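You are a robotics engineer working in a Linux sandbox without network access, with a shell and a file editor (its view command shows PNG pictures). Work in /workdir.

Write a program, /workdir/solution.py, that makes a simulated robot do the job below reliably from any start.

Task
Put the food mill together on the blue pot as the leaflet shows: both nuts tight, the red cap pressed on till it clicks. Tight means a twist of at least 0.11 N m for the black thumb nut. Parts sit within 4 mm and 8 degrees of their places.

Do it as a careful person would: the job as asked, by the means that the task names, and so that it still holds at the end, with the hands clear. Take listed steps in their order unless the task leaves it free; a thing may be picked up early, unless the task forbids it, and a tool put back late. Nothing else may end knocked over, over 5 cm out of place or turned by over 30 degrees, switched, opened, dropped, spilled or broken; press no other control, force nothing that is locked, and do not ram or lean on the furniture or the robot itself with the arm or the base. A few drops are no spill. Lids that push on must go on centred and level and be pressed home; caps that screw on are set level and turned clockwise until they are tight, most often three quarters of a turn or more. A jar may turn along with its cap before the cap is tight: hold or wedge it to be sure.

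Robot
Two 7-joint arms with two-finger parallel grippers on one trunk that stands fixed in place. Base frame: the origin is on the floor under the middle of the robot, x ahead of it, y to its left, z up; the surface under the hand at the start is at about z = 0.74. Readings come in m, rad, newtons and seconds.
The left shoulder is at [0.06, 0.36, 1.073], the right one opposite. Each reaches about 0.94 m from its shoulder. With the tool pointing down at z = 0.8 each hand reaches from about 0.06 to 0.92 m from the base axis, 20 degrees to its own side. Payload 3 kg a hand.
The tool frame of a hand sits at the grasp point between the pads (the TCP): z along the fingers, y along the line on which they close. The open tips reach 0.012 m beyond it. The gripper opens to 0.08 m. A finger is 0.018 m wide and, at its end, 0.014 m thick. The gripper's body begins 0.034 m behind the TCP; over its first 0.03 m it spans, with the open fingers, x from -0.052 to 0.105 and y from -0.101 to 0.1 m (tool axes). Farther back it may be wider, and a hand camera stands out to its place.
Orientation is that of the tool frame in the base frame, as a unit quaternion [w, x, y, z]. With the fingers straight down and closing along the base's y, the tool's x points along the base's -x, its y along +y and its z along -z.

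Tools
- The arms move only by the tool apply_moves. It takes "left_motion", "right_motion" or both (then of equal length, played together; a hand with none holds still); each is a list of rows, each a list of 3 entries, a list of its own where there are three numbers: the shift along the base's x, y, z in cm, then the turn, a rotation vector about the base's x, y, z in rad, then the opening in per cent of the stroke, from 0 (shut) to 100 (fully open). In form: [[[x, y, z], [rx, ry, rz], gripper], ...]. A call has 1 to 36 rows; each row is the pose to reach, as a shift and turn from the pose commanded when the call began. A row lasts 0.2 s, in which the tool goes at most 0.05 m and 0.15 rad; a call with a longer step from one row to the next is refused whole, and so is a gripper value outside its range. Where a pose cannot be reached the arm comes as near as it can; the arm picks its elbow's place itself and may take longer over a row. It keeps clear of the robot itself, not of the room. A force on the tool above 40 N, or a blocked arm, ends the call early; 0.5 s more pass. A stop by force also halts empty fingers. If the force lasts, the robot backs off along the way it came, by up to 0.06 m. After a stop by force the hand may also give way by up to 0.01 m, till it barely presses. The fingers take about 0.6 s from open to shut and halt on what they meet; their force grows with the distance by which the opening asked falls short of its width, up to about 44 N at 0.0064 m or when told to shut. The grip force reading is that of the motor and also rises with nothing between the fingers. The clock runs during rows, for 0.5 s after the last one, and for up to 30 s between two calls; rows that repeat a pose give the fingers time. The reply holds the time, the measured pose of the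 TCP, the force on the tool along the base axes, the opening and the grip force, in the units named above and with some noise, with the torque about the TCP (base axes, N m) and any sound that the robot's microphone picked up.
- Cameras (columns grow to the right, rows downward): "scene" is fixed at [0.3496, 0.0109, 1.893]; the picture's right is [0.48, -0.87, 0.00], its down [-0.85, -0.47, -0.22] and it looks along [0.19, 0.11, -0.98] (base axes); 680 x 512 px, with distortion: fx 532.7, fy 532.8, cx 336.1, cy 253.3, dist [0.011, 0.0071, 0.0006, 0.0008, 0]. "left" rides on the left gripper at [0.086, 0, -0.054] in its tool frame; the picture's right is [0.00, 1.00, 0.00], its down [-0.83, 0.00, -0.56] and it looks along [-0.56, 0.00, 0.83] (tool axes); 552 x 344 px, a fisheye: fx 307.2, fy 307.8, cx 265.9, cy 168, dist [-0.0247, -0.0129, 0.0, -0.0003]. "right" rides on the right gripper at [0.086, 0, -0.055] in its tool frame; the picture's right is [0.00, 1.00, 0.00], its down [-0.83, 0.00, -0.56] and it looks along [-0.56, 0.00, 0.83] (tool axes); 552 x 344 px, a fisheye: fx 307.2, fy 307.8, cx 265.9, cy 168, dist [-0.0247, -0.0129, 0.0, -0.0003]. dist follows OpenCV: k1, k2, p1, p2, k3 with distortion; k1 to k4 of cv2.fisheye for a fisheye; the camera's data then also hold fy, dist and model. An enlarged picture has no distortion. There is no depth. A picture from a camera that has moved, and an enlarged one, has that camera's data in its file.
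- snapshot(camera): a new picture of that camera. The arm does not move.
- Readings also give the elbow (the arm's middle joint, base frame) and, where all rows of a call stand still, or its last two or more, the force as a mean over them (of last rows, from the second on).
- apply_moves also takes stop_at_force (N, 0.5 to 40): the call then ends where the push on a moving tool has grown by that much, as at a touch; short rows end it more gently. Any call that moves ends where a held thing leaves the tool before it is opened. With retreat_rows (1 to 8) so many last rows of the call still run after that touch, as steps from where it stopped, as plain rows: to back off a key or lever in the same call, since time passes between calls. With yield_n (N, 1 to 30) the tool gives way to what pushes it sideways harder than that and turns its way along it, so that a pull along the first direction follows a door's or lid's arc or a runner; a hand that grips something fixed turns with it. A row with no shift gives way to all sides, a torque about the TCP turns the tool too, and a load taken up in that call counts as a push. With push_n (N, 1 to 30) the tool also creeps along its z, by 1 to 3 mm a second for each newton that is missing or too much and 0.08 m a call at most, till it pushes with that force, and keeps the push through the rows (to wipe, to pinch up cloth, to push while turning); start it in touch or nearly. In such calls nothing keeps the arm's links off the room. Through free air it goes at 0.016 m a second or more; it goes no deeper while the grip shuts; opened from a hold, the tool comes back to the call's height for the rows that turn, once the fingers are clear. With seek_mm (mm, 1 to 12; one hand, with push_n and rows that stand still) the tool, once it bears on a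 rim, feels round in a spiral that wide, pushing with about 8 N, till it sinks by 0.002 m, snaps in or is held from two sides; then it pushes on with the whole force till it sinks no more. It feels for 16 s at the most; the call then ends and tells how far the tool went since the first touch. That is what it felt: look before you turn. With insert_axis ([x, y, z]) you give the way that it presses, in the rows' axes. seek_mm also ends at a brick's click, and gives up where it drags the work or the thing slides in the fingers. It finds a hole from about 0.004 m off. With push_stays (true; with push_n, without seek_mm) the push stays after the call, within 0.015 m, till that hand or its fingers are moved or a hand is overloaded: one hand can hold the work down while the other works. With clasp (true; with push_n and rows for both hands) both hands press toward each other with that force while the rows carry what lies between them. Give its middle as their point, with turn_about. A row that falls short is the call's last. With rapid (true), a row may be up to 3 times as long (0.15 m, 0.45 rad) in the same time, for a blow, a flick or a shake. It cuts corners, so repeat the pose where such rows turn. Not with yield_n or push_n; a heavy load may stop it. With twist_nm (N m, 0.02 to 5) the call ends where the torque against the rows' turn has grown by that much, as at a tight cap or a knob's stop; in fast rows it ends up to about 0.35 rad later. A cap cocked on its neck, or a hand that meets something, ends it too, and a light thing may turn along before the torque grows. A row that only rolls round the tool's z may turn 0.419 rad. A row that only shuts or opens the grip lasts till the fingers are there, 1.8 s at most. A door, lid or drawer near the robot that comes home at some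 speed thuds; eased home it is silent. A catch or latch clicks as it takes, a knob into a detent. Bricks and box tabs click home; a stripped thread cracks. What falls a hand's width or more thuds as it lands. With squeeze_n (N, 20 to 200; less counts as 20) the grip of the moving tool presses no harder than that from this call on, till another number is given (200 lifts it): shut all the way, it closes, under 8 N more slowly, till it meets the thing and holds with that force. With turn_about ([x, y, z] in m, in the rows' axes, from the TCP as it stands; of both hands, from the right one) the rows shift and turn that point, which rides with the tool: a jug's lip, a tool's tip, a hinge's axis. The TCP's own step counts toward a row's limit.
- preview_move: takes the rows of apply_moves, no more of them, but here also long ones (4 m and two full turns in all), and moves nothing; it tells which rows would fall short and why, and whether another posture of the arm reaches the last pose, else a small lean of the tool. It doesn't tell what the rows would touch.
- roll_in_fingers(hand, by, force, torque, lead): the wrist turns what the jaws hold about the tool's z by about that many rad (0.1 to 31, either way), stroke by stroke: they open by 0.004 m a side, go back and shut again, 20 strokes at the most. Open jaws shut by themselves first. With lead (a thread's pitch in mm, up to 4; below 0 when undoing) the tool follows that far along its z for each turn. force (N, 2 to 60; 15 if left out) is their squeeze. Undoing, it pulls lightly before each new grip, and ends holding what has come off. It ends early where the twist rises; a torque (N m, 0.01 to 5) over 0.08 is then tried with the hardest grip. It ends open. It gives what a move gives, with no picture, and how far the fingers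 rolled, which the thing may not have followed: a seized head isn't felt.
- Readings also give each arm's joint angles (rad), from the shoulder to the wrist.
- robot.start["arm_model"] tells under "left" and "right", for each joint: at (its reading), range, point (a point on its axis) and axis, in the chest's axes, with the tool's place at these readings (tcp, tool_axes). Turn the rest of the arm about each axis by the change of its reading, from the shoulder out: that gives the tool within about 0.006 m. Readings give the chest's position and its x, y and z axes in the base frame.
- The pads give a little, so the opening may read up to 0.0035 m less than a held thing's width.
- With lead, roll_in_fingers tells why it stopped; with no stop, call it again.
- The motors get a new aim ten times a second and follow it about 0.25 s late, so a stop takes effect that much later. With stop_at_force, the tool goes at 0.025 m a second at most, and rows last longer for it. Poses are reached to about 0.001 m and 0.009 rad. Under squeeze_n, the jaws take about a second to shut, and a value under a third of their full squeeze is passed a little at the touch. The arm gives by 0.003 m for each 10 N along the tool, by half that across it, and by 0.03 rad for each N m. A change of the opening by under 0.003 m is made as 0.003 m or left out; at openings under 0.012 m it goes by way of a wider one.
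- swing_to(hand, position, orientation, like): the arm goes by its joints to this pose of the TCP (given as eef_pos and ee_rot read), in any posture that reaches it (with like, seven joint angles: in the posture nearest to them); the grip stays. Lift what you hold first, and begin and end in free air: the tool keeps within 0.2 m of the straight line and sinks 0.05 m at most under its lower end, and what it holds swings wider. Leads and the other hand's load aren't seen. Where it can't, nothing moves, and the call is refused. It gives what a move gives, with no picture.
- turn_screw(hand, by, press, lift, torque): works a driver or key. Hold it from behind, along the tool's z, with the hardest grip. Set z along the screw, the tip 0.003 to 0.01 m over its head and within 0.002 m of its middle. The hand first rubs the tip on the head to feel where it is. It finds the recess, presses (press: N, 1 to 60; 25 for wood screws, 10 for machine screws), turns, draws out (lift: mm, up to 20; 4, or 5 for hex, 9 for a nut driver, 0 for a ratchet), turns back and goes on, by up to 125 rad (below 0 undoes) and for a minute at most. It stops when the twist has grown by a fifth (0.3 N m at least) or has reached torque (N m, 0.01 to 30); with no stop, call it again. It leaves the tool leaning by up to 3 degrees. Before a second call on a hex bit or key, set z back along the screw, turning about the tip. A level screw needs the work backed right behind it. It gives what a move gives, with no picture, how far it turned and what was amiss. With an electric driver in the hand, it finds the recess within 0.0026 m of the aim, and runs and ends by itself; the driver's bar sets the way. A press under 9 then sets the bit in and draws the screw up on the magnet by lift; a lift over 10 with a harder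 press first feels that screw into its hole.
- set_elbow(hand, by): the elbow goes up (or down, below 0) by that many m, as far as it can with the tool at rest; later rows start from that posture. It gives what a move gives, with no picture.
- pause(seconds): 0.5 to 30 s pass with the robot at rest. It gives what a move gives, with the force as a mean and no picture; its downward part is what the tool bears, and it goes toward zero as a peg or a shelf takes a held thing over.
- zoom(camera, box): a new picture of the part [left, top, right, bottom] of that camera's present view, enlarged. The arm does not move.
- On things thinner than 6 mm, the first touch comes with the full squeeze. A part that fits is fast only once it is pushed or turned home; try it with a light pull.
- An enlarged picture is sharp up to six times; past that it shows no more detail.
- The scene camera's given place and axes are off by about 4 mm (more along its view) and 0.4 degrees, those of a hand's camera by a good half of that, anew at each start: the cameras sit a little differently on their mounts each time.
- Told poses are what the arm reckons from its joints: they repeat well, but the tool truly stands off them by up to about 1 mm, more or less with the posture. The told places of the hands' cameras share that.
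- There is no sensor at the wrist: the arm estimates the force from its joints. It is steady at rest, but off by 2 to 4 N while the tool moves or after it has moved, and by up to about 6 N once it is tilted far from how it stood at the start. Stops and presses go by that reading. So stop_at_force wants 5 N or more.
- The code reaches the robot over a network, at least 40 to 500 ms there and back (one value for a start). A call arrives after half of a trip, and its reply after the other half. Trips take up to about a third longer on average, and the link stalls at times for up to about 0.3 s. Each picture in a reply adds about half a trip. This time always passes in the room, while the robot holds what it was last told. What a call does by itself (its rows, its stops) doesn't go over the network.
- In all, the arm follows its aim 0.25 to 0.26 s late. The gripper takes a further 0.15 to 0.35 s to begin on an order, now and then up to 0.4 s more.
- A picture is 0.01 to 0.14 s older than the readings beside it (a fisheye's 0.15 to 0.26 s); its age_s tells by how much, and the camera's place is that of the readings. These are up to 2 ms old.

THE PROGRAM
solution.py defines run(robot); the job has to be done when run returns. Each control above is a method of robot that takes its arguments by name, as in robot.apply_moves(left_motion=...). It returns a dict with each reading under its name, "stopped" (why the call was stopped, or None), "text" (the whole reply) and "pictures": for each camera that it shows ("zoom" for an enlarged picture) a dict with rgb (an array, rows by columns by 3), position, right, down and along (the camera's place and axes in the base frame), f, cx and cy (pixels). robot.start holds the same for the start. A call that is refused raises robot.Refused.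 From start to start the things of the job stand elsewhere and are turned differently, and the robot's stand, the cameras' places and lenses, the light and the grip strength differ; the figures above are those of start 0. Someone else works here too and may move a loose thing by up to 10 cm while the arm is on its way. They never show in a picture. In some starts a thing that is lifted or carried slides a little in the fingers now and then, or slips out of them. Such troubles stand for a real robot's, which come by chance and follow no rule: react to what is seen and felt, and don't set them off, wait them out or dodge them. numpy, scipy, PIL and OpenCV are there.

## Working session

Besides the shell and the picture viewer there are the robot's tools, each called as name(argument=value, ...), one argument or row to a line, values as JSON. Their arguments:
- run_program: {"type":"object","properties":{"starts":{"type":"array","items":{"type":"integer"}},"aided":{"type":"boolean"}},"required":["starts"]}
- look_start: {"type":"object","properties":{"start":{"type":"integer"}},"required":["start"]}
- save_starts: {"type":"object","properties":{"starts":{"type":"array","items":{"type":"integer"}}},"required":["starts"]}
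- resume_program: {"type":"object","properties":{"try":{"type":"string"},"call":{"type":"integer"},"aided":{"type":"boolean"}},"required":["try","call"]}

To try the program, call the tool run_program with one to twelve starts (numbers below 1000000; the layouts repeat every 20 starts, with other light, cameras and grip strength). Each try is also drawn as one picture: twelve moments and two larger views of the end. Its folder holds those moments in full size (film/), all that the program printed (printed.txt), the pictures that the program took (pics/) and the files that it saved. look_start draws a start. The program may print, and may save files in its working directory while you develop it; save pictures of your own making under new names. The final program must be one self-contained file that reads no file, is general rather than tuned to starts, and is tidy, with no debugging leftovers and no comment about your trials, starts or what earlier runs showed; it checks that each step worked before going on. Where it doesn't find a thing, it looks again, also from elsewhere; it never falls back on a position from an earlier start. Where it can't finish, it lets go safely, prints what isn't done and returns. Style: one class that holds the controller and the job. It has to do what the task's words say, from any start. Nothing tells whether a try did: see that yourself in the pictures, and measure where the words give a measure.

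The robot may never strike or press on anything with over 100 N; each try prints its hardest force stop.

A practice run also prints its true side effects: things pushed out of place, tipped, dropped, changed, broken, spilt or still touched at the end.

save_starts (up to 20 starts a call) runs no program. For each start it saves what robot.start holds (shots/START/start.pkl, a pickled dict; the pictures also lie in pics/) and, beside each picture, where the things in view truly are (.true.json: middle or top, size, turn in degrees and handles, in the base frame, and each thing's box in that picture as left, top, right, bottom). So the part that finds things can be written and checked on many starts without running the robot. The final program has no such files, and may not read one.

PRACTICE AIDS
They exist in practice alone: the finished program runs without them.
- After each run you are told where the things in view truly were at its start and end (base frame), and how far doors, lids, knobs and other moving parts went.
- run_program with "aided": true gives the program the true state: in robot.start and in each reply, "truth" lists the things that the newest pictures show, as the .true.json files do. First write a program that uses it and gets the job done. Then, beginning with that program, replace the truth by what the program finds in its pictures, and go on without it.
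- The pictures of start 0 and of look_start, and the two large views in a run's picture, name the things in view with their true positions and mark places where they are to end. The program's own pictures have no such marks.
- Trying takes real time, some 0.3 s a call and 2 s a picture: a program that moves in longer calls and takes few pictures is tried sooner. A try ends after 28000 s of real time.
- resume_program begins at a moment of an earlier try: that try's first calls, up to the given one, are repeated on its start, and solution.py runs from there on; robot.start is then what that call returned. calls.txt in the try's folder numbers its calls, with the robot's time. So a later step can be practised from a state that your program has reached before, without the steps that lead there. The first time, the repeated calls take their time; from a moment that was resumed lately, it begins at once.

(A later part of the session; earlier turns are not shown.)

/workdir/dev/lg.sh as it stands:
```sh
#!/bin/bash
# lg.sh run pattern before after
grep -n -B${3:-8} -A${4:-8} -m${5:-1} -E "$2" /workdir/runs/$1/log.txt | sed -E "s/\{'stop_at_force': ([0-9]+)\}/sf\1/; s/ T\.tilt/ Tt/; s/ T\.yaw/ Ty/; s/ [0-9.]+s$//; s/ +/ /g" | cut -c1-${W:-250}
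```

run_program(
  starts=[0,2,3,5,6,7,8,9,10,11],
  aided=true,
)

```text
start 0: the program ran to its end; ended at 1110 s after 424 calls; force stops 0; side effects: none; picture: runs/023_start0/film.png
truly, at the start (base frame, m): blue enamel pot middle [0.603, 0.143, 0.78], turned 178.0 degrees; mill hopper middle [0.636, 0.442, 0.788], turned 72.0 degrees; sieve disc middle [0.608, -0.299, 0.754], turned -3.0 degrees; mill paddle middle [0.61, 0.016, 0.786], turned -84.0 degrees; spacer sleeve middle [0.449, 0.217, 0.754], turned 34.0 degrees; cross bar middle [0.396, 0.274, 0.744], turned -88.0 degrees; mill crank middle [0.564, -0.165, 0.771], turned 103.0 degrees; black thumb nut middle [0.601, -0.408, 0.748], turned -14.0 degrees; black thumb nut middle [0.499, -0.093, 0.756], turned 73.0 degrees; red spindle cap middle [0.458, -0.013, 0.757], turned -59.0 degrees; hopper board middle [0.591, 0.406, 0.744], turned -89.0 degrees; paddle board middle [0.59, -0.142, 0.752], turned -89.0 degrees
truly, at the end (base frame, m): blue enamel pot middle [0.602, 0.142, 0.78], turned 177.0 degrees; mill hopper middle [0.603, 0.142, 0.841], turned 47.0 degrees; sieve disc middle [0.603, 0.143, 0.812], turned 37.0 degrees; mill paddle middle [0.603, 0.143, 0.851], turned 48.0 degrees; spacer sleeve middle [0.603, 0.144, 0.845], turned -16.0 degrees; cross bar middle [0.603, 0.143, 0.864], turned -133.0 degrees; mill crank middle [0.58, 0.164, 0.891], turned 137.0 degrees; black thumb nut middle [0.669, 0.214, 0.876], turned 120.0 degrees; black thumb nut middle [0.537, 0.07, 0.876], turned 2.0 degrees; red spindle cap middle [0.602, 0.144, 0.891], turned -58.0 degrees
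end t=1110.0 calls=424 cpu=92 real=1161

start 2: the program ran to its end; ended at 955 s after 377 calls; force stops 0; side effects: none; picture: runs/023_start2/film.png
truly, at the start (base frame, m): blue enamel pot middle [0.562, 0.066, 0.78], turned 9.0 degrees; mill hopper middle [0.603, 0.318, 0.788], turned 90.0 degrees; sieve disc middle [0.668, -0.31, 0.757], turned 165.0 degrees; mill paddle middle [0.723, -0.007, 0.783], turned 81.0 degrees; spacer sleeve middle [0.432, 0.026, 0.754], turned 110.0 degrees; cross bar middle [0.445, 0.426, 0.752], turned 87.0 degrees; mill crank middle [0.543, -0.213, 0.771], turned -143.0 degrees; black thumb nut middle [0.537, -0.407, 0.748], turned -134.0 degrees; black thumb nut middle [0.436, -0.413, 0.748], turned 23.0 degrees; red spindle cap middle [0.511, -0.319, 0.757], turned -103.0 degrees; paddle board middle [0.58, -0.225, 0.752], turned -90.0 degrees; hopper board middle [0.568, 0.37, 0.744], turned -98.0 degrees
truly, at the end (base frame, m): blue enamel pot middle [0.561, 0.065, 0.78], turned 9.0 degrees; mill hopper middle [0.562, 0.066, 0.841], turned 57.0 degrees; sieve disc middle [0.562, 0.065, 0.812], turned -159.0 degrees; mill paddle middle [0.563, 0.065, 0.85], turned 57.0 degrees; spacer sleeve middle [0.564, 0.065, 0.845], turned -178.0 degrees; cross bar middle [0.563, 0.065, 0.864], turned 57.0 degrees; mill crank middle [0.589, 0.048, 0.891], turned -33.0 degrees; black thumb nut middle [0.616, 0.148, 0.876], turned -103.0 degrees; black thumb nut middle [0.508, -0.016, 0.876], turned 48.0 degrees; red spindle cap middle [0.563, 0.064, 0.891], turned -58.0 degrees
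end t=954.6 calls=377 cpu=73 real=1012

start 3: the program ran to its end; ended at 960 s after 403 calls; force stops 0; side effects: none; picture: runs/023_start3/film.png
truly, at the start (base frame, m): blue enamel pot middle [0.595, 0.044, 0.78], turned 170.0 degrees; mill hopper middle [0.571, 0.424, 0.788], turned 68.0 degrees; sieve disc middle [0.684, -0.339, 0.756], turned 116.0 degrees; mill paddle middle [0.465, -0.125, 0.791], turned 115.0 degrees; spacer sleeve middle [0.794, -0.176, 0.754], turned -50.0 degrees; cross bar middle [0.4, 0.299, 0.752], turned -82.0 degrees; mill crank middle [0.506, -0.241, 0.771], turned 153.0 degrees; black thumb nut middle [0.566, -0.312, 0.756], turned -36.0 degrees; black thumb nut middle [0.391, 0.035, 0.748], turned -154.0 degrees; red spindle cap middle [0.502, -0.317, 0.757], turned -102.0 degrees; paddle board middle [0.53, -0.225, 0.752], turned -90.0 degrees; food mill leaflet middle [0.892, 0.102, 0.873], turned -81.0 degrees; hopper board middle [0.521, 0.381, 0.744], turned -85.0 degrees
truly, at the end (base frame, m): blue enamel pot middle [0.594, 0.042, 0.78], turned 171.0 degrees; mill hopper middle [0.596, 0.042, 0.841], turned 58.0 degrees; sieve disc middle [0.596, 0.043, 0.812], turned 156.0 degrees; mill paddle middle [0.596, 0.043, 0.85], turned 57.0 degrees; spacer sleeve middle [0.596, 0.043, 0.845], turned -22.0 degrees; cross bar middle [0.596, 0.043, 0.864], turned -122.0 degrees; mill crank middle [0.57, 0.06, 0.891], turned 147.0 degrees; black thumb nut middle [0.544, -0.041, 0.876], turned 15.0 degrees; black thumb nut middle [0.648, 0.125, 0.876], turned 153.0 degrees; red spindle cap middle [0.596, 0.044, 0.891], turned -72.0 degrees; hopper board middle [0.521, 0.381, 0.744], turned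 -85.0 degrees
disc: the disc slipped out of the fingers
crank: the crank slipped out of the fingers
end t=960.1 calls=403 cpu=74 real=1071

start 5: the program ran to its end; ended at 1205 s after 479 calls; force stops 0; side effects: none; picture: runs/023_start5/film.png
truly, at the start (base frame, m): blue enamel pot middle [0.674, 0.266, 0.78], turned -11.0 degrees; mill hopper middle [0.673, 0.522, 0.788], turned -95.0 degrees; sieve disc middle [0.743, -0.176, 0.757], turned -68.0 degrees; mill paddle middle [0.656, 0.082, 0.79], turned -133.0 degrees; spacer sleeve middle [0.532, 0.259, 0.754], turned 2.0 degrees; cross bar middle [0.546, 0.626, 0.752], turned -104.0 degrees; mill crank middle [0.635, -0.101, 0.771], turned 108.0 degrees; black thumb nut middle [0.458, 0.003, 0.748], turned 32.0 degrees; black thumb nut middle [0.548, 0.167, 0.748], turned -72.0 degrees; red spindle cap middle [0.788, 0.042, 0.757], turned -45.0 degrees; paddle board middle [0.661, -0.051, 0.752], turned -87.0 degrees; hopper board middle [0.628, 0.526, 0.744], turned -95.0 degrees
truly, at the end (base frame, m): blue enamel pot middle [0.673, 0.266, 0.78], turned -11.0 degrees; mill hopper middle [0.674, 0.266, 0.841], turned -118.0 degrees; sieve disc middle [0.674, 0.266, 0.812], turned -12.0 degrees; mill paddle middle [0.674, 0.265, 0.851], turned 62.0 degrees; spacer sleeve middle [0.675, 0.264, 0.845], turned -62.0 degrees; cross bar middle [0.674, 0.265, 0.864], turned -118.0 degrees; mill crank middle [0.702, 0.251, 0.891], turned -27.0 degrees; black thumb nut middle [0.628, 0.179, 0.876], turned 32.0 degrees; black thumb nut middle [0.719, 0.353, 0.876], turned -137.0 degrees; red spindle cap middle [0.675, 0.264, 0.892], turned -89.0 degrees; hopper board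 middle [0.628, 0.526, 0.744], turned -95.0 degrees
nut 1: nut 1 isn't tight on the bar
nut 2: the nut 2 is no longer where it was
end t=1204.5 calls=479 cpu=102 real=1258

start 6: the program ran to its end; ended at 767 s after 366 calls; force stops 0; side effects: none; picture: runs/023_start6/film.png
truly, at the start (base frame, m): blue enamel pot middle [0.565, 0.16, 0.78], turned -27.0 degrees; mill hopper middle [0.53, 0.447, 0.788], turned -115.0 degrees; sieve disc middle [0.607, -0.229, 0.757], turned 152.0 degrees; mill paddle middle [0.56, -0.06, 0.794], turned -90.0 degrees; spacer sleeve middle [0.327, 0.142, 0.754], turned -40.0 degrees; cross bar middle [0.344, 0.496, 0.752], turned 100.0 degrees; mill crank middle [0.439, -0.111, 0.771], turned -175.0 degrees; black thumb nut middle [0.308, -0.198, 0.752], turned -87.0 degrees; black thumb nut middle [0.653, -0.058, 0.748], turned 29.0 degrees; red spindle cap middle [0.569, -0.334, 0.749], turned 51.0 degrees; hopper board middle [0.478, 0.472, 0.744], turned -92.0 degrees; paddle board middle [0.48, -0.125, 0.752], turned -90.0 degrees; food mill leaflet middle [0.832, 0.17, 0.873], turned -76.0 degrees
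truly, at the end (base frame, m): blue enamel pot middle [0.565, 0.16, 0.78], turned -27.0 degrees; mill hopper middle [0.565, 0.16, 0.841], turned -129.0 degrees; sieve disc middle [0.566, 0.16, 0.812], turned -179.0 degrees; mill paddle middle [0.566, 0.16, 0.85], turned -130.0 degrees; spacer sleeve middle [0.566, 0.159, 0.845], turned -57.0 degrees; cross bar middle [0.566, 0.16, 0.864], turned 51.0 degrees; mill crank middle [0.439, -0.111, 0.771], turned -175.0 degrees; black thumb nut middle [0.308, -0.198, 0.752], turned -87.0 degrees; black thumb nut middle [0.626, 0.236, 0.876], turned 20.0 degrees; red spindle cap middle [0.569, -0.334, 0.749], turned 51.0 degrees; hopper board middle [0.478, 0.472, 0.744], turned -92.0 degrees
bar: the bar won't go into its place
nut 2: the left arm fell short
nut 2: the left arm fell short
nut 2: the left arm fell short
nut 2: the left arm fell short
end t=767.0 calls=366 cpu=76 real=866

start 7: the program ran to its end; ended at 976 s after 433 calls; force stops 0; side effects: none; picture: runs/023_start7/film.png
truly, at the start (base frame, m): blue enamel pot middle [0.524, 0.163, 0.78], turned 64.0 degrees; mill hopper middle [0.525, 0.434, 0.788], turned 69.0 degrees; sieve disc middle [0.557, -0.228, 0.757], turned -144.0 degrees; mill paddle middle [0.351, -0.3, 0.782], turned 69.0 degrees; spacer sleeve middle [0.369, -0.194, 0.762], turned 149.0 degrees; cross bar middle [0.335, 0.246, 0.749], turned -85.0 degrees; mill crank middle [0.479, -0.117, 0.771], turned 155.0 degrees; black thumb nut middle [0.387, 0.098, 0.748], turned -86.0 degrees; black thumb nut middle [0.525, -0.007, 0.756], turned -63.0 degrees; red spindle cap middle [0.305, -0.083, 0.757], turned -132.0 degrees; paddle board middle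 [0.453, -0.129, 0.752], turned -88.0 degrees; food mill leaflet middle [0.856, 0.19, 0.873], turned -84.0 degrees; hopper board middle [0.468, 0.466, 0.744], turned -87.0 degrees
truly, at the end (base frame, m): blue enamel pot middle [0.524, 0.163, 0.78], turned 64.0 degrees; mill hopper middle [0.524, 0.162, 0.841], turned 51.0 degrees; sieve disc middle [0.524, 0.162, 0.812], turned -115.0 degrees; mill paddle middle [0.524, 0.162, 0.851], turned 51.0 degrees; spacer sleeve middle [0.524, 0.162, 0.845], turned 162.0 degrees; cross bar middle [0.525, 0.162, 0.864], turned -129.0 degrees; mill crank middle [0.5, 0.182, 0.891], turned 141.0 degrees; black thumb nut middle [0.586, 0.238, 0.876], turned -179.0 degrees; black thumb nut middle [0.462, 0.087, 0.876], turned -88.0 degrees; red spindle cap middle [0.524, 0.163, 0.891], turned -133.0 degrees; hopper board middle [0.468, 0.466, 0.744], turned -87.0 degrees
nut 1: nut 1 isn't tight on the bar
nut 1: nut 1 isn't tight on the bar
end t=976.0 calls=433 cpu=84 real=1074

start 8: the program ran to its end; ended at 1028 s after 474 calls; force stops 0; side effects: none; picture: runs/023_start8/film.png
truly, at the start (base frame, m): blue enamel pot middle [0.627, 0.224, 0.78], turned -16.0 degrees; mill hopper middle [0.683, 0.473, 0.788], turned -93.0 degrees; sieve disc middle [0.757, -0.195, 0.757], turned -173.0 degrees; mill paddle middle [0.772, -0.053, 0.791], turned 99.0 degrees; spacer sleeve middle [0.477, 0.138, 0.754], turned 121.0 degrees; cross bar middle [0.518, 0.586, 0.752], turned -69.0 degrees; mill crank middle [0.653, -0.039, 0.771], turned -102.0 degrees; black thumb nut middle [0.49, 0.188, 0.748], turned -172.0 degrees; black thumb nut middle [0.647, 0.05, 0.756], turned -27.0 degrees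; red spindle cap middle [0.453, 0.037, 0.749], turned 101.0 degrees; paddle board middle [0.636, -0.079, 0.752], turned -92.0 degrees; hopper board middle [0.63, 0.513, 0.744], turned -89.0 degrees
truly, at the end (base frame, m): blue enamel pot middle [0.626, 0.223, 0.78], turned -16.0 degrees; mill hopper middle [0.627, 0.223, 0.841], turned -108.0 degrees; sieve disc middle [0.627, 0.223, 0.812], turned -132.0 degrees; mill paddle middle [0.628, 0.223, 0.851], turned 73.0 degrees; spacer sleeve middle [0.628, 0.224, 0.845], turned 13.0 degrees; cross bar middle [0.627, 0.223, 0.864], turned -108.0 degrees; mill crank middle [0.657, 0.214, 0.89], turned -17.0 degrees; black thumb nut middle [0.658, 0.317, 0.876], turned 90.0 degrees; black thumb nut middle [0.597, 0.13, 0.876], turned -88.0 degrees; red spindle cap middle [0.629, 0.223, 0.892], turned 131.0 degrees; hopper board middle [0.63, 0.513, 0.744], turned -89.0 degrees
nut 1: the fingers missed the nut 1
end t=1028.4 calls=474 cpu=104 real=1202

start 9: the program ran to its end; ended at 360 s after 252 calls; force stops 0; side effects: none; picture: runs/023_start9/film.png
truly, at the start (base frame, m): blue enamel pot middle [0.663, 0.233, 0.78], turned -69.0 degrees; mill hopper middle [0.642, 0.589, 0.788], turned -9.0 degrees; sieve disc middle [0.696, -0.198, 0.755], turned 99.0 degrees; mill paddle middle [0.77, 0.072, 0.789], turned -1.0 degrees; spacer sleeve middle [0.564, -0.135, 0.762], turned -108.0 degrees; cross bar middle [0.586, 0.4, 0.749], turned -171.0 degrees; mill crank middle [0.606, -0.025, 0.771], turned 69.0 degrees; black thumb nut middle [0.5, -0.04, 0.756], turned 41.0 degrees; black thumb nut middle [0.526, 0.171, 0.748], turned -66.0 degrees; red spindle cap middle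 [0.488, -0.102, 0.757], turned -36.0 degrees; paddle board middle [0.641, -0.041, 0.752], turned -96.0 degrees
truly, at the end (base frame, m): blue enamel pot middle [0.663, 0.233, 0.78], turned -69.0 degrees; mill hopper middle [0.663, 0.233, 0.841], turned -87.0 degrees; sieve disc middle [0.664, 0.233, 0.812], turned -173.0 degrees; mill paddle middle [0.664, 0.233, 0.85], turned 93.0 degrees; spacer sleeve middle [0.663, 0.233, 0.845], turned -92.0 degrees; cross bar middle [0.586, 0.4, 0.749], turned -171.0 degrees; mill crank middle [0.606, -0.025, 0.771], turned 69.0 degrees; black thumb nut middle [0.5, -0.04, 0.756], turned 41.0 degrees; black thumb nut middle [0.526, 0.171, 0.748], turned -66.0 degrees; red spindle cap middle [0.488, -0.102, 0.757], turned -36.0 degrees; hopper board middle [0.648, 0.552, 0.744], turned -86.0 degrees; food mill leaflet middle [1.007, 0.322, 0.873], turned -100.0 degrees
bar: no hand can take the bar
bar: no hand can take the bar
bar: no hand can take the bar
bar: no hand can take the bar
bar: no hand can take the bar
end t=359.9 calls=252 cpu=61 real=454

start 10: the program ran to its end; ended at 1047 s after 440 calls; force stops 0; side effects: none; picture: runs/023_start10/film.png
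truly, at the start (base frame, m): blue enamel pot middle [0.602, 0.101, 0.78], turned -39.0 degrees; mill hopper middle [0.585, 0.418, 0.788], turned -94.0 degrees; sieve disc middle [0.6, -0.284, 0.757], turned 92.0 degrees; mill paddle middle [0.582, -0.062, 0.79], turned -93.0 degrees; spacer sleeve middle [0.459, 0.082, 0.754], turned 77.0 degrees; cross bar middle [0.419, 0.393, 0.752], turned 84.0 degrees; mill crank middle [0.505, -0.214, 0.771], turned -90.0 degrees; black thumb nut middle [0.434, 0.019, 0.748], turned 160.0 degrees; black thumb nut middle [0.406, 0.11, 0.748], turned 87.0 degrees; red spindle cap middle [0.463, -0.293, 0.757], turned 148.0 degrees; paddle board middle [0.53, -0.175, 0.752], turned -90.0 degrees; hopper board middle [0.54, 0.421, 0.744], turned -94.0 degrees; food mill leaflet middle [0.893, 0.119, 0.873], turned -98.0 degrees
truly, at the end (base frame, m): blue enamel pot middle [0.61, 0.109, 0.78], turned -44.0 degrees; mill hopper middle [0.609, 0.109, 0.841], turned -137.0 degrees; sieve disc middle [0.609, 0.11, 0.812], turned 146.0 degrees; mill paddle middle [0.609, 0.11, 0.85], turned -137.0 degrees; spacer sleeve middle [0.609, 0.11, 0.845], turned 132.0 degrees; cross bar middle [0.609, 0.11, 0.864], turned 43.0 degrees; mill crank middle [0.505, -0.214, 0.771], turned -90.0 degrees; black thumb nut middle [0.537, 0.042, 0.876], turned 165.0 degrees; black thumb nut middle [0.681, 0.175, 0.876], turned 9.0 degrees; red spindle cap middle [0.463, -0.293, 0.757], turned 148.0 degrees; paddle board middle [0.53, -0.175, 0.752], turned -90.0 degrees; food mill leaflet middle [0.893, 0.119, 0.873], turned -98.0 degrees; hopper board middle [0.54, 0.421, 0.744], turned -94.0 degrees
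nut 1: nut 1 isn't tight on the bar
nut 2: nut 2 isn't tight on the bar
nut 2: the hopper is nowhere to be seen
nut 2: the hopper has come off its seat
nut 2: the nut 2 is no longer where it was
end t=1046.7 calls=440 cpu=93 real=1139

start 11: the program ran to its end; ended at 1170 s after 520 calls; force stops 0; side effects: none; picture: runs/023_start11/film.png
truly, at the start (base frame, m): blue enamel pot middle [0.749, 0.263, 0.78], turned -141.0 degrees; mill hopper middle [0.699, 0.545, 0.788], turned -89.0 degrees; sieve disc middle [0.79, -0.262, 0.754], turned -26.0 degrees; mill paddle middle [0.811, 0.051, 0.787], turned -60.0 degrees; spacer sleeve middle [0.702, 0.119, 0.754], turned -56.0 degrees; cross bar middle [0.557, 0.517, 0.752], turned 82.0 degrees; mill crank middle [0.704, -0.098, 0.771], turned 93.0 degrees; black thumb nut middle [0.587, 0.06, 0.752], turned 179.0 degrees; black thumb nut middle [0.534, 0.142, 0.748], turned 46.0 degrees; red spindle cap middle [0.616, -0.21, 0.757], turned -157.0 degrees; paddle board middle [0.714, -0.098, 0.752], turned -93.0 degrees; hopper board middle [0.654, 0.544, 0.744], turned -89.0 degrees
truly, at the end (base frame, m): blue enamel pot middle [0.749, 0.263, 0.78], turned -141.0 degrees; mill hopper middle [0.75, 0.263, 0.841], turned -119.0 degrees; sieve disc middle [0.75, 0.262, 0.812], turned 46.0 degrees; mill paddle middle [0.751, 0.262, 0.851], turned -119.0 degrees; spacer sleeve middle [0.751, 0.261, 0.845], turned 180.0 degrees; cross bar middle [0.751, 0.262, 0.864], turned 61.0 degrees; mill crank middle [0.778, 0.247, 0.891], turned -29.0 degrees; black thumb nut middle [0.798, 0.348, 0.876], turned 178.0 degrees; black thumb nut middle [0.702, 0.177, 0.876], turned 28.0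 degrees; red spindle cap middle [0.752, 0.261, 0.891], turned -157.0 degrees; hopper board middle [0.654, 0.544, 0.744], turned -89.0 degrees
disc: the disc slipped out of the fingers
end t=1170.0 calls=520 cpu=102 real=1313
```

```bash
cd /workdir && for s in 0 2 3 5 7 8 10 11; do echo "== $s"; grep -E "fingers rolled|^!!|^tighten" runs/023_start$s/log.txt | sed -E "s/\{'hand'[^}]*\}//; s/ M \[[^]]*\]//; s/ \| STOP.*//; s/ +/ /g" | cut -c1-170; done
```

```text
== 0
tighten #281 t=505.0 cpu=65 nut 1
 #291 t=586.3 l [661.3 221.4 885.4] w 0.0367 F [0.0, -1.1, -1.1] fingers rolled: 18.85 | strokes: 7
 #292 t=650.4 l [661.4 220.9 884.4] w 0.0374 F [-0.6, -0.4, -1.5] fingers rolled: 15.533 | strokes: 6
 #293 t=694.4 l [661.8 220.9 884.5] w 0.0367 F [1.0, -1.2, -1.0] fingers rolled: 3.648 | strokes: 5 | stopped: the twist at the wrist rose to the torque asked for
 #294 t=707.1 l [661.9 221. 884.6] w 0.0359 F [0.2, -1.2, 0.4] fingers rolled: 0.017 | strokes: 2 | stopped: the twist at the wrist rose to the torque asked for
tighten #332 t=763.8 cpu=75 nut 2
 #343 t=852.3 r [540.1 66.7 888.2] w 0.0374 F [-0.8, -0.1, -0.7] fingers rolled: 18.85 | strokes: 7
 #344 t=917.2 r [540.3 66.4 887.5] w 0.0374 F [-0.8, -0.5, -1.5] fingers rolled: 15.708 | strokes: 6
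 #345 t=961.1 r [539.4 66.4 886.6] w 0.0367 F [1.3, 0.1, -2.1] fingers rolled: 3.648 | strokes: 5 | stopped: the twist at the wrist rose to the torque asked for
 #346 t=974.1 r [538.2 66.9 886.2] w 0.0359 F [-1.2, 0.1, -1.1] fingers rolled: 0.035 | strokes: 2 | stopped: the twist at the wrist rose to the torque asked for
!! end t=1110.0 calls=424 cpu=92 real=1161
== 2
tighten #226 t=367.2 cpu=48 nut 1
 #237 t=452.5 l [611. 149.3 884.8] w 0.0365 F [0.0, 0.0, -0.5] fingers rolled: 18.675 | strokes: 7
 #238 t=515.0 l [611.4 149.4 883.2] w 0.0374 F [1.9, -1.6, -1.4] fingers rolled: 15.708 | strokes: 6
 #239 t=550.7 l [611.7 149.7 882.9] w 0.0371 F [1.6, -0.7, -0.6] fingers rolled: 3.648 | strokes: 4 | stopped: the twist at the wrist rose to the torque asked for
 #240 t=563.3 l [612.4 149.8 882.8] w 0.036 F [1.0, 0.8, -0.7] fingers rolled: 0.035 | strokes: 2 | stopped: the twist at the wrist rose to the torque asked for
tighten #282 t=623.5 cpu=58 nut 2
 #292 t=702.8 r [508.2 -16.8 885.7] w 0.0374 F [-0.2, 0.5, 0.5] fingers rolled: 18.151 | strokes: 7
 #293 t=766.0 r [508.9 -17.6 884.1] w 0.0374 F [-0.7, -0.1, 0.9] fingers rolled: 15.708 | strokes: 6
 #294 t=801.2 r [508.5 -17.2 883.5] w 0.0371 F [-0.1, -0.8, 1.4] fingers rolled: 4.102 | strokes: 4 | stopped: the twist at the wrist rose to the torque asked for
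 #295 t=813.7 r [508.3 -17.6 883.4] w 0.036 F [0.5, -1.1, -0.7] fingers rolled: 0.035 | strokes: 2 | stopped: the twist at the wrist rose to the torque asked for
!! end t=954.6 calls=377 cpu=73 real=1012
== 3
!! disc: the disc slipped out of the fingers
tighten #248 t=382.6 cpu=48 nut 1
 #258 t=460.3 l [643. 129.5 885.8] w 0.0365 F [-1.4, -1.6, 1.3] fingers rolled: 18.85 | strokes: 7
 #259 t=523.8 l [642.6 129. 884.9] w 0.0374 F [-1.8, -1.3, -0.1] fingers rolled: 15.708 | strokes: 6
 #260 t=559.1 l [642.9 129.3 884.5] w 0.037 F [0.1, -1.7, 0.5] fingers rolled: 3.211 | strokes: 4 | stopped: the twist at the wrist rose to the torque asked for
 #261 t=571.4 l [643.5 129.2 884.3] w 0.036 F [-0.2, -2.0, -0.7] fingers rolled: 0.035 | strokes: 2 | stopped: the twist at the wrist rose to the torque asked for
tighten #303 t=628.2 cpu=57 nut 2
 #313 t=708.5 r [544.3 -41.6 886. ] w 0.0365 F [-0.3, -0.4, 0.1] fingers rolled: 18.85 | strokes: 7
 #314 t=772.9 r [544.5 -41.8 883. ] w 0.0377 F [0.8, 0.6, -1.1] fingers rolled: 15.708 | strokes: 6
 #315 t=809.3 r [543.2 -41.6 882. ] w 0.037 F [-0.2, 0.2, -1.0] fingers rolled: 3.648 | strokes: 4 | stopped: the twist at the wrist rose to the torque asked for
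 #316 t=822.0 r [543. -41.7 881.7] w 0.036 F [-0.2, 0.7, -1.1] fingers rolled: 0.035 | strokes: 2 | stopped: the twist at the wrist rose to the torque asked for
!! crank: the crank slipped out of the fingers
!! end t=960.1 calls=403 cpu=74 real=1071
== 5
tighten #249 t=427.5 cpu=54 nut 1
 #259 t=510.2 l [713. 355.7 886. ] w 0.0365 F [-0.7, -3.2, 1.8] fingers rolled: 18.675 | strokes: 7
 #260 t=573.8 l [713.3 355.4 883.1] w 0.0374 F [-1.2, -0.5, 3.4] fingers rolled: 15.708 | strokes: 6
 #261 t=609.8 l [713.9 355.4 882.5] w 0.0368 F [-0.3, -1.0, 3.4] fingers rolled: 3.648 | strokes: 4 | stopped: the twist at the wrist rose to the torque asked for
 #262 t=622.4 l [714.3 355.3 882.6] w 0.0358 F [0.2, -2.2, 2.7] fingers rolled: 0.0 | strokes: 2 | stopped: the twist at the wrist rose to the torque asked for
!! nut 1: nut 1 isn't tight on the bar
tighten #277 t=641.5 cpu=59 nut 1
 #287 t=671.5 l [717.5 353. 883. ] w 0.0368 F [-1.6, -1.4, 2.6] fingers rolled: 0.035 | strokes: 2 | stopped: the twist at the wrist rose to the torque asked for
!! nut 2: the nut 2 is no longer where it was
tighten #371 t=826.4 cpu=85 nut 2
 #381 t=906.0 l [630.3 178.2 886.5] w 0.0374 F [-0.1, -0.4, 4.4] fingers rolled: 18.151 | strokes: 7
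 #382 t=969.8 l [630. 178.4 884.6] w 0.0374 F [-1.2, -1.8, 2.1] fingers rolled: 15.533 | strokes: 6
 #383 t=1006.0 l [629.9 178.3 884.3] w 0.0368 F [0.5, -0.9, 1.7] fingers rolled: 4.276 | strokes: 4 | stopped: the twist at the wrist rose to the torque asked for
 #384 t=1018.9 l [629.2 178.4 884.3] w 0.0358 F [1.4, -0.7, 2.2] fingers rolled: 0.035 | strokes: 2 | stopped: the twist at the wrist rose to the torque asked for
!! end t=1204.5 calls=479 cpu=102 real=1258
== 7
tighten #228 t=320.3 cpu=45 nut 1
 #238 t=395.8 l [585. 239.8 886. ] w 0.0375 F [0.2, -0.5, 0.8] fingers rolled: 18.326 | strokes: 7
 #239 t=457.4 l [585.2 239.6 883.5] w 0.0375 F [1.0, -1.0, 0.2] fingers rolled: 16.232 | strokes: 6
 #240 t=491.5 l [585.3 239.7 882.7] w 0.037 F [0.0, -0.3, -0.1] fingers rolled: 3.211 | strokes: 4 | stopped: the twist at the wrist rose to the torque asked for
 #241 t=503.7 l [585.8 239.8 882.6] w 0.036 F [-0.1, -0.2, 0.9] fingers rolled: 0.035 | strokes: 2 | stopped: the twist at the wrist rose to the torque asked for
!! nut 1: nut 1 isn't tight on the bar
tighten #256 t=520.3 cpu=51 nut 1
 #266 t=546.6 l [585.4 239.5 883.3] w 0.037 F [0.7, -0.1, -0.4] fingers rolled: 0.035 | strokes: 2 | stopped: the twist at the wrist rose to the torque asked for
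!! nut 1: nut 1 isn't tight on the bar
tighten #281 t=567.4 cpu=56 nut 1
 #291 t=594.0 l [585.3 239.6 883.6] w 0.037 F [-0.3, -0.9, 0.5] fingers rolled: 0.035 | strokes: 2 | stopped: the twist at the wrist rose to the torque asked for
tighten #334 t=664.7 cpu=69 nut 2
 #345 t=746.2 r [463. 86.5 886.8] w 0.0375 F [0.5, -0.2, -0.1] fingers rolled: 18.151 | strokes: 7
 #346 t=807.3 r [463.4 85.3 884.9] w 0.0375 F [-1.4, 0.1, -0.2] fingers rolled: 15.708 | strokes: 6
 #347 t=842.0 r [463.8 85. 884.8] w 0.037 F [-0.9, 0.3, 0.1] fingers rolled: 4.171 | strokes: 4 | stopped: the twist at the wrist rose to the torque asked for
 #348 t=854.1 r [462.4 84.9 884.9] w 0.036 F [-0.8, 1.0, 0.3] fingers rolled: 0.017 | strokes: 2 | stopped: the twist at the wrist rose to the torque asked for
!! end t=976.0 calls=433 cpu=84 real=1074
== 8
!! nut 1: the fingers missed the nut 1
tighten #285 t=427.4 cpu=73 nut 1
 #295 t=504.8 l [648.3 319. 887.4] w 0.0365 F [0.2, 0.7, 0.1] fingers rolled: 18.675 | strokes: 7
 #296 t=568.5 l [647.2 319.4 885.4] w 0.0375 F [0.3, 1.1, 0.4] fingers rolled: 15.708 | strokes: 6
 #297 t=603.8 l [648. 319.3 884.8] w 0.037 F [1.3, 1.2, 0.1] fingers rolled: 3.648 | strokes: 4 | stopped: the twist at the wrist rose to the torque asked for
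 #298 t=616.3 l [648.4 320.3 884.8] w 0.036 F [-0.1, 0.2, 0.7] fingers rolled: 0.017 | strokes: 2 | stopped: the twist at the wrist rose to the torque asked for
tighten #376 t=717.2 cpu=88 nut 2
 #386 t=795.0 r [597.9 128.4 885. ] w 0.0365 F [0.5, 3.1, -0.3] fingers rolled: 18.326 | strokes: 7
 #387 t=858.7 r [598.2 128. 882. ] w 0.0375 F [0.0, 2.1, 0.3] fingers rolled: 15.882 | strokes: 6
 #388 t=894.9 r [598.3 127.6 881.2] w 0.037 F [0.3, 1.6, -0.6] fingers rolled: 3.648 | strokes: 4 | stopped: the twist at the wrist rose to the torque asked for
 #389 t=907.4 r [597.4 127.1 881. ] w 0.036 F [0.6, 1.9, 0.5] fingers rolled: 0.035 | strokes: 2 | stopped: the twist at the wrist rose to the torque asked for
!! end t=1028.4 calls=474 cpu=104 real=1202
== 10
tighten #238 t=340.6 cpu=50 nut 1
 #248 t=418.2 l [643.9 189.4 887.4] w 0.0363 F [-0.9, 1.5, 0.0] fingers rolled: 18.85 | strokes: 7
 #249 t=481.6 l [643.1 189.5 885.3] w 0.0376 F [-0.7, 0.8, 0.5] fingers rolled: 15.708 | strokes: 6
 #250 t=517.0 l [642.2 190. 884.9] w 0.037 F [-2.3, 2.0, -1.0] fingers rolled: 3.211 | strokes: 4 | stopped: the twist at the wrist rose to the torque asked for
 #251 t=531.5 l [644.2 190.4 885.2] w 0.0359 F [-1.7, 1.7, -0.3] fingers rolled: 0.628 | strokes: 2 | stopped: the twist at the wrist rose to the torque asked for
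 #252 t=545.8 l [645.3 188.7 885. ] w 0.0359 F [-0.9, 0.6, 0.1] fingers rolled: 0.524 | strokes: 2 | stopped: the twist at the wrist rose to the torque asked for
 #253 t=570.5 l [648.6 189.2 885.9] w 0.0357 F [-1.9, 0.7, 0.8] fingers rolled: 1.117 | strokes: 3 | stopped: the twist at the wrist rose to the torque asked for
!! nut 1: nut 1 isn't tight on the bar
tighten #268 t=586.2 cpu=55 nut 1
 #278 t=613.0 l [653.8 183. 883.2] w 0.037 F [-1.9, 0.8, 0.0] fingers rolled: 0.035 | strokes: 2 | stopped: the twist at the wrist rose to the torque asked for
tighten #320 t=676.0 cpu=66 nut 2
 #330 t=753.7 r [549.6 17.3 887.1] w 0.0376 F [0.2, -1.4, 0.3] fingers rolled: 18.85 | strokes: 7
 #331 t=817.5 r [550.5 16.2 886.1] w 0.0374 F [1.1, 0.2, 0.5] fingers rolled: 15.708 | strokes: 6
 #332 t=852.8 r [550. 17.6 885.4] w 0.037 F [0.8, -0.1, -0.8] fingers rolled: 3.229 | strokes: 4 | stopped: the twist at the wrist rose to the torque asked for
 #333 t=865.2 r [549.9 17.8 885.5] w 0.0359 F [1.0, -0.2, 1.2] fingers rolled: 0.035 | strokes: 2 | stopped: the twist at the wrist rose to the torque asked for
!! nut 2: nut 2 isn't tight on the bar
tighten #348 t=881.5 cpu=71 nut 2
 #358 t=924.3 r [549.6 21.3 883.9] w 0.0 F [-0.7, -1.3, -0.1] fingers rolled: 1.955 | strokes: 3 | stopped: the grip shut on nothing
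 #359 t=926.4 r [549.6 21.3 883.9] w 0.0 F [-0.7, -1.5, -0.2] fingers rolled: 0.0 | strokes: 0 | stopped: the jaws are shut, and hold nothing
 #360 t=928.6 r [549.6 21.3 883.9] w 0.0 F [-0.8, -1.4, -0.1] fingers rolled: 0.0 | strokes: 0 | stopped: the jaws are shut, and hold nothing
 #361 t=930.7 r [549.6 21.4 883.9] w 0.0 F [-0.8, -1.4, -0.2] fingers rolled: 0.0 | strokes: 0 | stopped: the jaws are shut, and hold nothing
 #362 t=932.9 r [549.6 21.3 883.9] w 0.0 F [-0.7, -1.4, -0.3] fingers rolled: 0.0 | strokes: 0 | stopped: the jaws are shut, and hold nothing
 #363 t=935.0 r [549.6 21.3 883.9] w 0.0 F [-0.7, -1.3, -0.2] fingers rolled: 0.0 | strokes: 0 | stopped: the jaws are shut, and hold nothing
!! nut 2: the hopper is nowhere to be seen
!! nut 2: the hopper has come off its seat
tighten #437 t=1038.4 cpu=92 nut 2
!! nut 2: the nut 2 is no longer where it was
!! end t=1046.7 calls=440 cpu=93 real=1139
== 11
!! disc: the disc slipped out of the fingers
tighten #316 t=520.4 cpu=72 nut 1
 #326 t=598.0 l [787.1 353.1 885.4] w 0.0375 F [1.5, -0.5, 0.3] fingers rolled: 18.326 | strokes: 7
 #327 t=659.3 l [788.1 352.1 882. ] w 0.0375 F [-0.5, -1.6, 0.0] fingers rolled: 15.708 | strokes: 6
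 #328 t=694.2 l [788.2 352.4 881.6] w 0.037 F [1.1, 0.1, -0.4] fingers rolled: 3.648 | strokes: 4 | stopped: the twist at the wrist rose to the torque asked for
 #329 t=706.1 l [788.5 352.6 881.7] w 0.036 F [0.5, -0.1, 1.0] fingers rolled: 0.035 | strokes: 2 | stopped: the twist at the wrist rose to the torque asked for
tighten #370 t=759.9 cpu=82 nut 2
 #380 t=837.9 l [706.4 175. 886.3] w 0.0375 F [0.2, -0.6, 1.0] fingers rolled: 18.675 | strokes: 7
 #381 t=899.5 l [704.9 175.6 885.1] w 0.0372 F [0.1, 0.1, 0.1] fingers rolled: 15.708 | strokes: 6
 #382 t=934.9 l [705.1 174.9 885.3] w 0.037 F [0.0, -0.7, 0.9] fingers rolled: 3.648 | strokes: 4 | stopped: the twist at the wrist rose to the torque asked for
 #383 t=947.0 l [704.8 174.6 885.2] w 0.0358 F [1.8, -0.6, 1.2] fingers rolled: 0.035 | strokes: 2 | stopped: the twist at the wrist rose to the torque asked for
!! end t=1170.0 calls=520 cpu=102 real=1313
```

```bash
cd /workdir && W=200 dev/lg.sh 023_start5 "isn't tight" 13 0; echo; W=200 dev/lg.sh 023_start7 "isn't tight" 11 0 2; echo;  W=200 dev/lg.sh 023_start10 "isn't tight" 21 0 2 | sed -E "s/\{'hand'[^}]*\}//"
```

```text
171- #257 t=441.7 l [711.4 356.5 888.2] w 0.039 F [-0.3, -2.1, 1.7] M [0.21, -0.08, 0.17] sf8 
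172- #259 t=510.2 l [713. 355.7 886. ] w 0.0365 F [-0.7, -3.2, 1.8] M [0.28, -0.14, -0.02] {'hand': 'left', 'by': 20, 'force': 15, 'torque': 0.2, 'lead': 1} fingers rolled: 18.675 | strokes: 7
173- #260 t=573.8 l [713.3 355.4 883.1] w 0.0374 F [-1.2, -0.5, 3.4] M [0.06, -0.13, 0.01] {'hand': 'left', 'by': 20, 'force': 15, 'torque': 0.2, 'lead': 1} fingers rolled: 15.708 | strokes: 6
174- #261 t=609.8 l [713.9 355.4 882.5] w 0.0368 F [-0.3, -1.0, 3.4] M [0.1, -0.04, -0.07] {'hand': 'left', 'by': 20, 'force': 15, 'torque': 0.2, 'lead': 1} fingers rolled: 3.648 | strokes: 4 | stoppe
175- #262 t=622.4 l [714.3 355.3 882.6] w 0.0358 F [0.2, -2.2, 2.7] M [0.2, 0.04, 0.11] {'hand': 'left', 'by': 20, 'force': 15, 'torque': 0.2, 'lead': 1} fingers rolled: 0.0 | strokes: 2 | stopped: th
176-find_mill #264 t=625.6 cpu=55
177- fit96 #266 hopper q=0.90 at [673.7 266.1 798. ] moved [ 0.5 0.1 -0.9] tilt 0.0 yaw 61.9 err [ 0.7 0.1 -2.5] Tt 0 Ty -117.0
178- fit97 #268 bar q=0.97 at [673.7 265.4 859.8] moved [-0.8 -0.3 0.3] tilt 1.2 yaw 63.5 err [-0.3 -0.6 -0.2] Tt 0 Ty -117.0
179- fit98 #269 nut q=0.64 at [716.9 353.7 867.6] moved [-2.9 0.6 0.2] tilt 0.6 yaw -75.1 err [-0. -0.4 -0.4] Tt 0 Ty -136.0
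180- fit99 #271 bar q=0.98 at [673.8 265.3 859.7] moved [ 0. -0. -0.1] tilt 1.2 yaw 63.5 err [-0.3 -0.6 -0.3] Tt 0 Ty -117.0
181- fit100 #272 nut q=0.65 at [716.9 354. 867.9] moved [-0. 0.3 0.3] tilt 0.6 yaw -75.2 err [-0. -0.1 -0.1] Tt 0 Ty -136.0
182- fit101 #274 bar q=0.98 at [673.7 265.3 859.7] moved [-0. -0.1 0. ] tilt 1.4 yaw 63.4 err [-0.4 -0.7 -0.3] Tt 0 Ty -117.0
183- fit102 #275 nut q=0.61 at [716.9 353.8 867.9] moved [ 0. -0.1 -0.1] tilt 0.5 yaw -75.2 err [-0. -0.2 -0.1] Tt 0 Ty -136.0
184:!! nut 1: nut 1 isn't tight on the bar

163- #239 t=457.4 l [585.2 239.6 883.5] w 0.0375 F [1.0, -1.0, 0.2] M [0.15, -0.12, 0.01] {'hand': 'left', 'by': 20, 'force': 15, 'torque': 0.2, 'lead': 1} fingers rolled: 16.232 | strokes: 6
164- #240 t=491.5 l [585.3 239.7 882.7] w 0.037 F [0.0, -0.3, -0.1] M [0.02, -0.13, 0.13] {'hand': 'left', 'by': 20, 'force': 15, 'torque': 0.2, 'lead': 1} fingers rolled: 3.211 | strokes: 4 | stopped
165- #241 t=503.7 l [585.8 239.8 882.6] w 0.036 F [-0.1, -0.2, 0.9] M [0.23, -0.13, 0.03] {'hand': 'left', 'by': 20, 'force': 15, 'torque': 0.2, 'lead': 1} fingers rolled: 0.035 | strokes: 2 | stopped
166-find_mill #243 t=506.1 cpu=47
167- fit94 #245 hopper q=0.94 at [524.7 162.8 798. ] moved [-0.4 -0.7 -1.2] tilt 0.1 yaw 49.1 err [ 0.7 -0.2 -2.5] Tt 0 Ty 51.0
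168- fit95 #247 bar q=0.99 at [524.7 163.4 860.3] moved [ 0.3 -0.2 -0.2] tilt 0.7 yaw 50.9 err [-0.3 0.5 0.3] Tt 0 Ty -129.0
169- fit96 #248 nut q=0.81 at [585.9 238.7 867.5] moved [-1.8 1.7 -1. ] tilt 0.4 yaw -56.3 err [-0. -0.3 -0.5] Tt 0 Ty -176.0
170- fit97 #250 bar q=1.00 at [524.5 162.7 859.8] moved [-0.2 -0.7 -0.5] tilt 0.9 yaw 50.8 err [-0.6 -0.2 -0.2] Tt 0 Ty -129.0
171- fit98 #251 nut q=0.80 at [585.9 238.9 867.6] moved [-0. 0.1 0.1] tilt 0.4 yaw -56.3 err [-0. -0.2 -0.4] Tt 0 Ty -176.0
172- fit99 #253 bar q=1.00 at [524.4 162.5 859.5] moved [-0. -0.3 -0.3] tilt 1.0 yaw 50.7 err [-0.6 -0.5 -0.5] Tt 0 Ty -129.0
173- fit100 #254 nut q=0.71 at [585.9 238.9 867.7] moved [0. 0. 0.] tilt 0.4 yaw -56.3 err [-0. -0.1 -0.3] Tt 0 Ty -176.0
174:!! nut 1: nut 1 isn't tight on the bar
--
181- fit104 #262 nut q=0.66 at [585.7 239. 867.6] moved [-0.1 0. -0. ] tilt 0.4 yaw -55.9 err [-0.4 -0.1 -0.4] Tt 0 Ty -176.0
182- #264 t=532.9 l [585.5 239.3 883.2] w 0.039 F [0.5, -1.9, 2.6] M [0.23, -0.03, 0.16] sf8 
183- #266 t=546.6 l [585.4 239.5 883.3] w 0.037 F [0.7, -0.1, -0.4] M [0.09, -0.08, 0.02] {'hand': 'left', 'by': 20, 'force': 15, 'torque': 0.2, 'lead': 1} fingers rolled: 0.035 | strokes: 2 | stopped
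184-find_mill #268 t=549.1 cpu=52
185- fit105 #270 hopper q=0.93 at [524.8 162.6 798. ] moved [ 0.4 0.5 -0.4] tilt 0.1 yaw 49.4 err [ 0.8 -0.3 -2.5] Tt 0 Ty 51.0
186- fit106 #272 bar q=0.92 at [524.7 163.3 860.3] moved [0.1 1. 0.7] tilt 0.8 yaw 51.2 err [-0.3 0.4 0.3] Tt 0 Ty -129.0
187- fit107 #273 nut q=0.82 at [584.7 239.2 867.2] moved [-3.5 1.5 -0. ] tilt 0.1 yaw -57.7 err [-0.3 -0.9 -0.8] Tt 0 Ty -177.0
188- fit108 #275 bar q=0.94 at [524.3 163.1 859.9] moved [-0.4 -0.2 -0.4] tilt 0.8 yaw 51.1 err [-0.7 0.1 -0.1] Tt 0 Ty -129.0
189- fit109 #276 nut q=0.74 at [585.1 239.4 867.5] moved [0.3 0.3 0.4] tilt 0.3 yaw -57.7 err [ 0. -0.6 -0.5] Tt 0 Ty -177.0
190- fit110 #278 bar q=0.94 at [524.3 163.2 859.9] moved [-0. 0.1 0. ] tilt 0.8 yaw 51.1 err [-0.8 0.2 -0.1] Tt 0 Ty -129.0
191- fit111 #279 nut q=0.75 at [585.1 239.6 867.6] moved [0.1 0.1 0.1] tilt 0.5 yaw -57.6 err [ 0.1 -0.5 -0.4] Tt 0 Ty -177.0
192:!! nut 1: nut 1 isn't tight on the bar

159- fit92 #238 nut q=0.74 at [643.5 189.7 875.1] moved [-1.3 0.6 0.5] tilt 0.8 yaw -30.6 err [-1.4 0.8 1.1] Tt 0 Ty 60.0
160- fit93 #238 nut q=0.69 at [643.8 189.8 874.7] moved [-1. 0.7 0.1] tilt 0.5 yaw -30.3 err [-1.1 0.7 0.7] Tt 0 Ty 60.0
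161-tighten #238 t=340.6 cpu=50 nut 1
162- fit94 #240 nut q=0.78 at [644.6 188.7 873.2] moved [ 1.1 -1. -1.9] tilt 0.3 yaw -30.2 err [-0.4 -0.3 -0.8] Tt 0 Ty 60.0
163- fit95 #242 nut q=0.79 at [644.5 189.1 873.5] moved [-0.1 0.4 0.3] tilt 0.5 yaw -30.1 err [-0.5 0.1 -0.5] Tt 0 Ty 60.0
164- fit96 #244 nut q=0.74 at [644.5 189.1 873.5] moved [ 0. 0. -0.] tilt 0.5 yaw -29.9 err [-0.4 0.1 -0.5] Tt 0 Ty 60.0
165- #246 t=352.5 l [644.7 189.3 888.6] w 0.0391 F [-1.4, 1.5, -0.2] M [-0.2, 0.07, 0.05] sf8 
166- #248 t=418.2 l [643.9 189.4 887.4] w 0.0363 F [-0.9, 1.5, 0.0] M [-0.18, 0.05, 0.0]  fingers rolled: 18.85 | strokes: 7
167- #249 t=481.6 l [643.1 189.5 885.3] w 0.0376 F [-0.7, 0.8, 0.5] M [-0.04, 0.19, 0.05]  fingers rolled: 15.708 | strokes: 6
168- #250 t=517.0 l [642.2 190. 884.9] w 0.037 F [-2.3, 2.0, -1.0] M [-0.4, 0.01, -0.12]  fingers rolled: 3.211 | strokes: 4 | stopped:
169- #251 t=531.5 l [644.2 190.4 885.2] w 0.0359 F [-1.7, 1.7, -0.3] M [-0.37, -0.02, -0.06]  fingers rolled: 0.628 | strokes: 2 | stop
170- #252 t=545.8 l [645.3 188.7 885. ] w 0.0359 F [-0.9, 0.6, 0.1] M [-0.17, 0.23, 0.07]  fingers rolled: 0.524 | strokes: 2 | stopped
171- #253 t=570.5 l [648.6 189.2 885.9] w 0.0357 F [-1.9, 0.7, 0.8] M [-0.15, -0.09, 0.17]  fingers rolled: 1.117 | strokes: 3 | stoppe
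172-find_mill #255 t=573.0 cpu=52
173- fit97 #257 hopper q=0.90 at [601.9 100.1 797.8] moved [ 0.1 -0.4 -1. ] tilt 0.1 yaw 57.5 err [ 0.8 0.2 -2.7] Tt 0 Ty -122.0
174- fit98 #259 bar q=0.96 at [601. 101. 859.8] moved [-0.5 -0.3 0.2] tilt 0.2 yaw 57.8 err [-0. 0. -0.2] Tt 0 Ty 58.0
175- fit99 #260 nut q=0.49 at [653.7 187.3 871.1] moved [-1.2 4.3 -2.4] tilt 1.1 yaw -37.2 err [0.6 4.1 3.1] Tt 0 Ty 24.0
176- fit100 #262 bar q=0.96 at [600.9 100.8 859.6] moved [-0.1 -0.2 -0.2] tilt 0.2 yaw 57.8 err [-0.1 -0.2 -0.4] Tt 0 Ty 58.0
177- fit101 #263 nut q=0.50 at [653.5 186.1 870. ] moved [-0.1 -1.2 -1.1] tilt 1.3 yaw -37.3 err [0.5 2.9 2. ] Tt 0 Ty 24.0
178- fit102 #265 bar q=0.97 at [600.9 100.7 859.5] moved [-0. -0.1 -0.1] tilt 0.3 yaw 57.8 err [-0.1 -0.3 -0.5] Tt 0 Ty 58.0
179- fit103 #266 nut q=0.56 at [652.9 184.7 868.7] moved [-0.6 -1.4 -1.3] tilt 1.3 yaw -36.8 err [-0.1 1.5 0.7] Tt 0 Ty 24.0
180:!! nut 1: nut 1 isn't tight on the bar
--
220-insert #311 t=661.3 cpu=66 1.047 0.0007
221- #316 t=670.8 r [549.5 20.3 890.4] w 0.0231 F [1.1, 0.1, 0.8] M [-0.07, 0.18, 0.0] sf6 
222-release #316 t=670.8 cpu=66
223- fit131 #320 nut q=0.75 at [550. 17.8 873. ] moved [ 0.5 0. -2.4] tilt 0.3 yaw 60.6 err [ 1. 0.8 -1. ] Tt 0 Ty -150.0
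224-tighten #320 t=676.0 cpu=66 nut 2
225- fit132 #322 nut q=0.76 at [549.4 17.5 873.5] moved [-0.6 -0.3 0.5] tilt 0.3 yaw 60.0 err [ 0.5 0.6 -0.5] Tt 0 Ty -150.0
226- fit133 #324 nut q=0.54 at [549.2 17.1 874. ] moved [-0.2 -0.4 0.5] tilt 0.4 yaw 60.4 err [0.2 0.2 0. ] Tt 0 Ty -150.0
227- fit134 #326 nut q=0.60 at [549.3 17. 874.3] moved [ 0.1 -0.1 0.3] tilt 0.7 yaw 60.6 err [0.3 0.1 0.3] Tt 0 Ty -150.0
228- #328 t=687.6 r [549.3 17.2 889.4] w 0.0391 F [0.3, -1.5, 1.2] M [0.16, 0.06, 0.14] sf8 
229- #330 t=753.7 r [549.6 17.3 887.1] w 0.0376 F [0.2, -1.4, 0.3] M [0.06, -0.05, 0.02]  fingers rolled: 18.85 | strokes: 7
230- #331 t=817.5 r [550.5 16.2 886.1] w 0.0374 F [1.1, 0.2, 0.5] M [-0.07, 0.13, 0.07]  fingers rolled: 15.708 | strokes: 6
231- #332 t=852.8 r [550. 17.6 885.4] w 0.037 F [0.8, -0.1, -0.8] M [-0.17, 0.11, -0.01]  fingers rolled: 3.229 | strokes: 4 | stopped
232- #333 t=865.2 r [549.9 17.8 885.5] w 0.0359 F [1.0, -0.2, 1.2] M [-0.11, 0.13, -0.06]  fingers rolled: 0.035 | strokes: 2 | stoppe
233-find_mill #335 t=867.7 cpu=68
234- fit135 #337 hopper q=0.99 at [602.4 101.6 797.7] moved [ 0.7 1.6 -0.2] tilt 0.2 yaw 59.0 err [ 1.3 1.5 -2.8] Tt 0 Ty -121.0
235- fit136 #339 bar q=0.95 at [598.9 96.7 860. ] moved [-3.8 -5.5 -0.5] tilt 0.4 yaw 58.5 err [-2.2 -4.4 -0. ] Tt 0 Ty 59.0
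236- fit137 #340 nut q=0.81 at [550.7 17. 867.6] moved [ 0.8 -1.7 -0.6] tilt 0.3 yaw 64.4 err [ 0.7 0. -0.4] Tt 0 Ty -175.0
237- fit138 #342 bar q=0.87 at [598.5 96. 860.5] moved [-0.4 -0.6 0.5] tilt 0.2 yaw 58.5 err [-2.5 -5. 0.5] Tt 0 Ty 59.0
238- fit139 #343 nut q=0.77 at [550.5 16.6 867.9] moved [-0.2 -0.4 0.4] tilt 0.5 yaw 64.4 err [ 0.5 -0.3 -0.1] Tt 0 Ty -175.0
239- fit140 #345 bar q=0.84 at [598.5 95.7 860.7] moved [ 0. -0.3 0.2] tilt 0.1 yaw 58.5 err [-2.5 -5.3 0.7] Tt 0 Ty 59.0
240- fit141 #346 nut q=0.62 at [550.5 16.5 868. ] moved [-0. -0.1 0.1] tilt 0.5 yaw 64.6 err [ 0.5 -0.4 0. ] Tt 0 Ty -175.0
241:!! nut 2: nut 2 isn't tight on the bar
```

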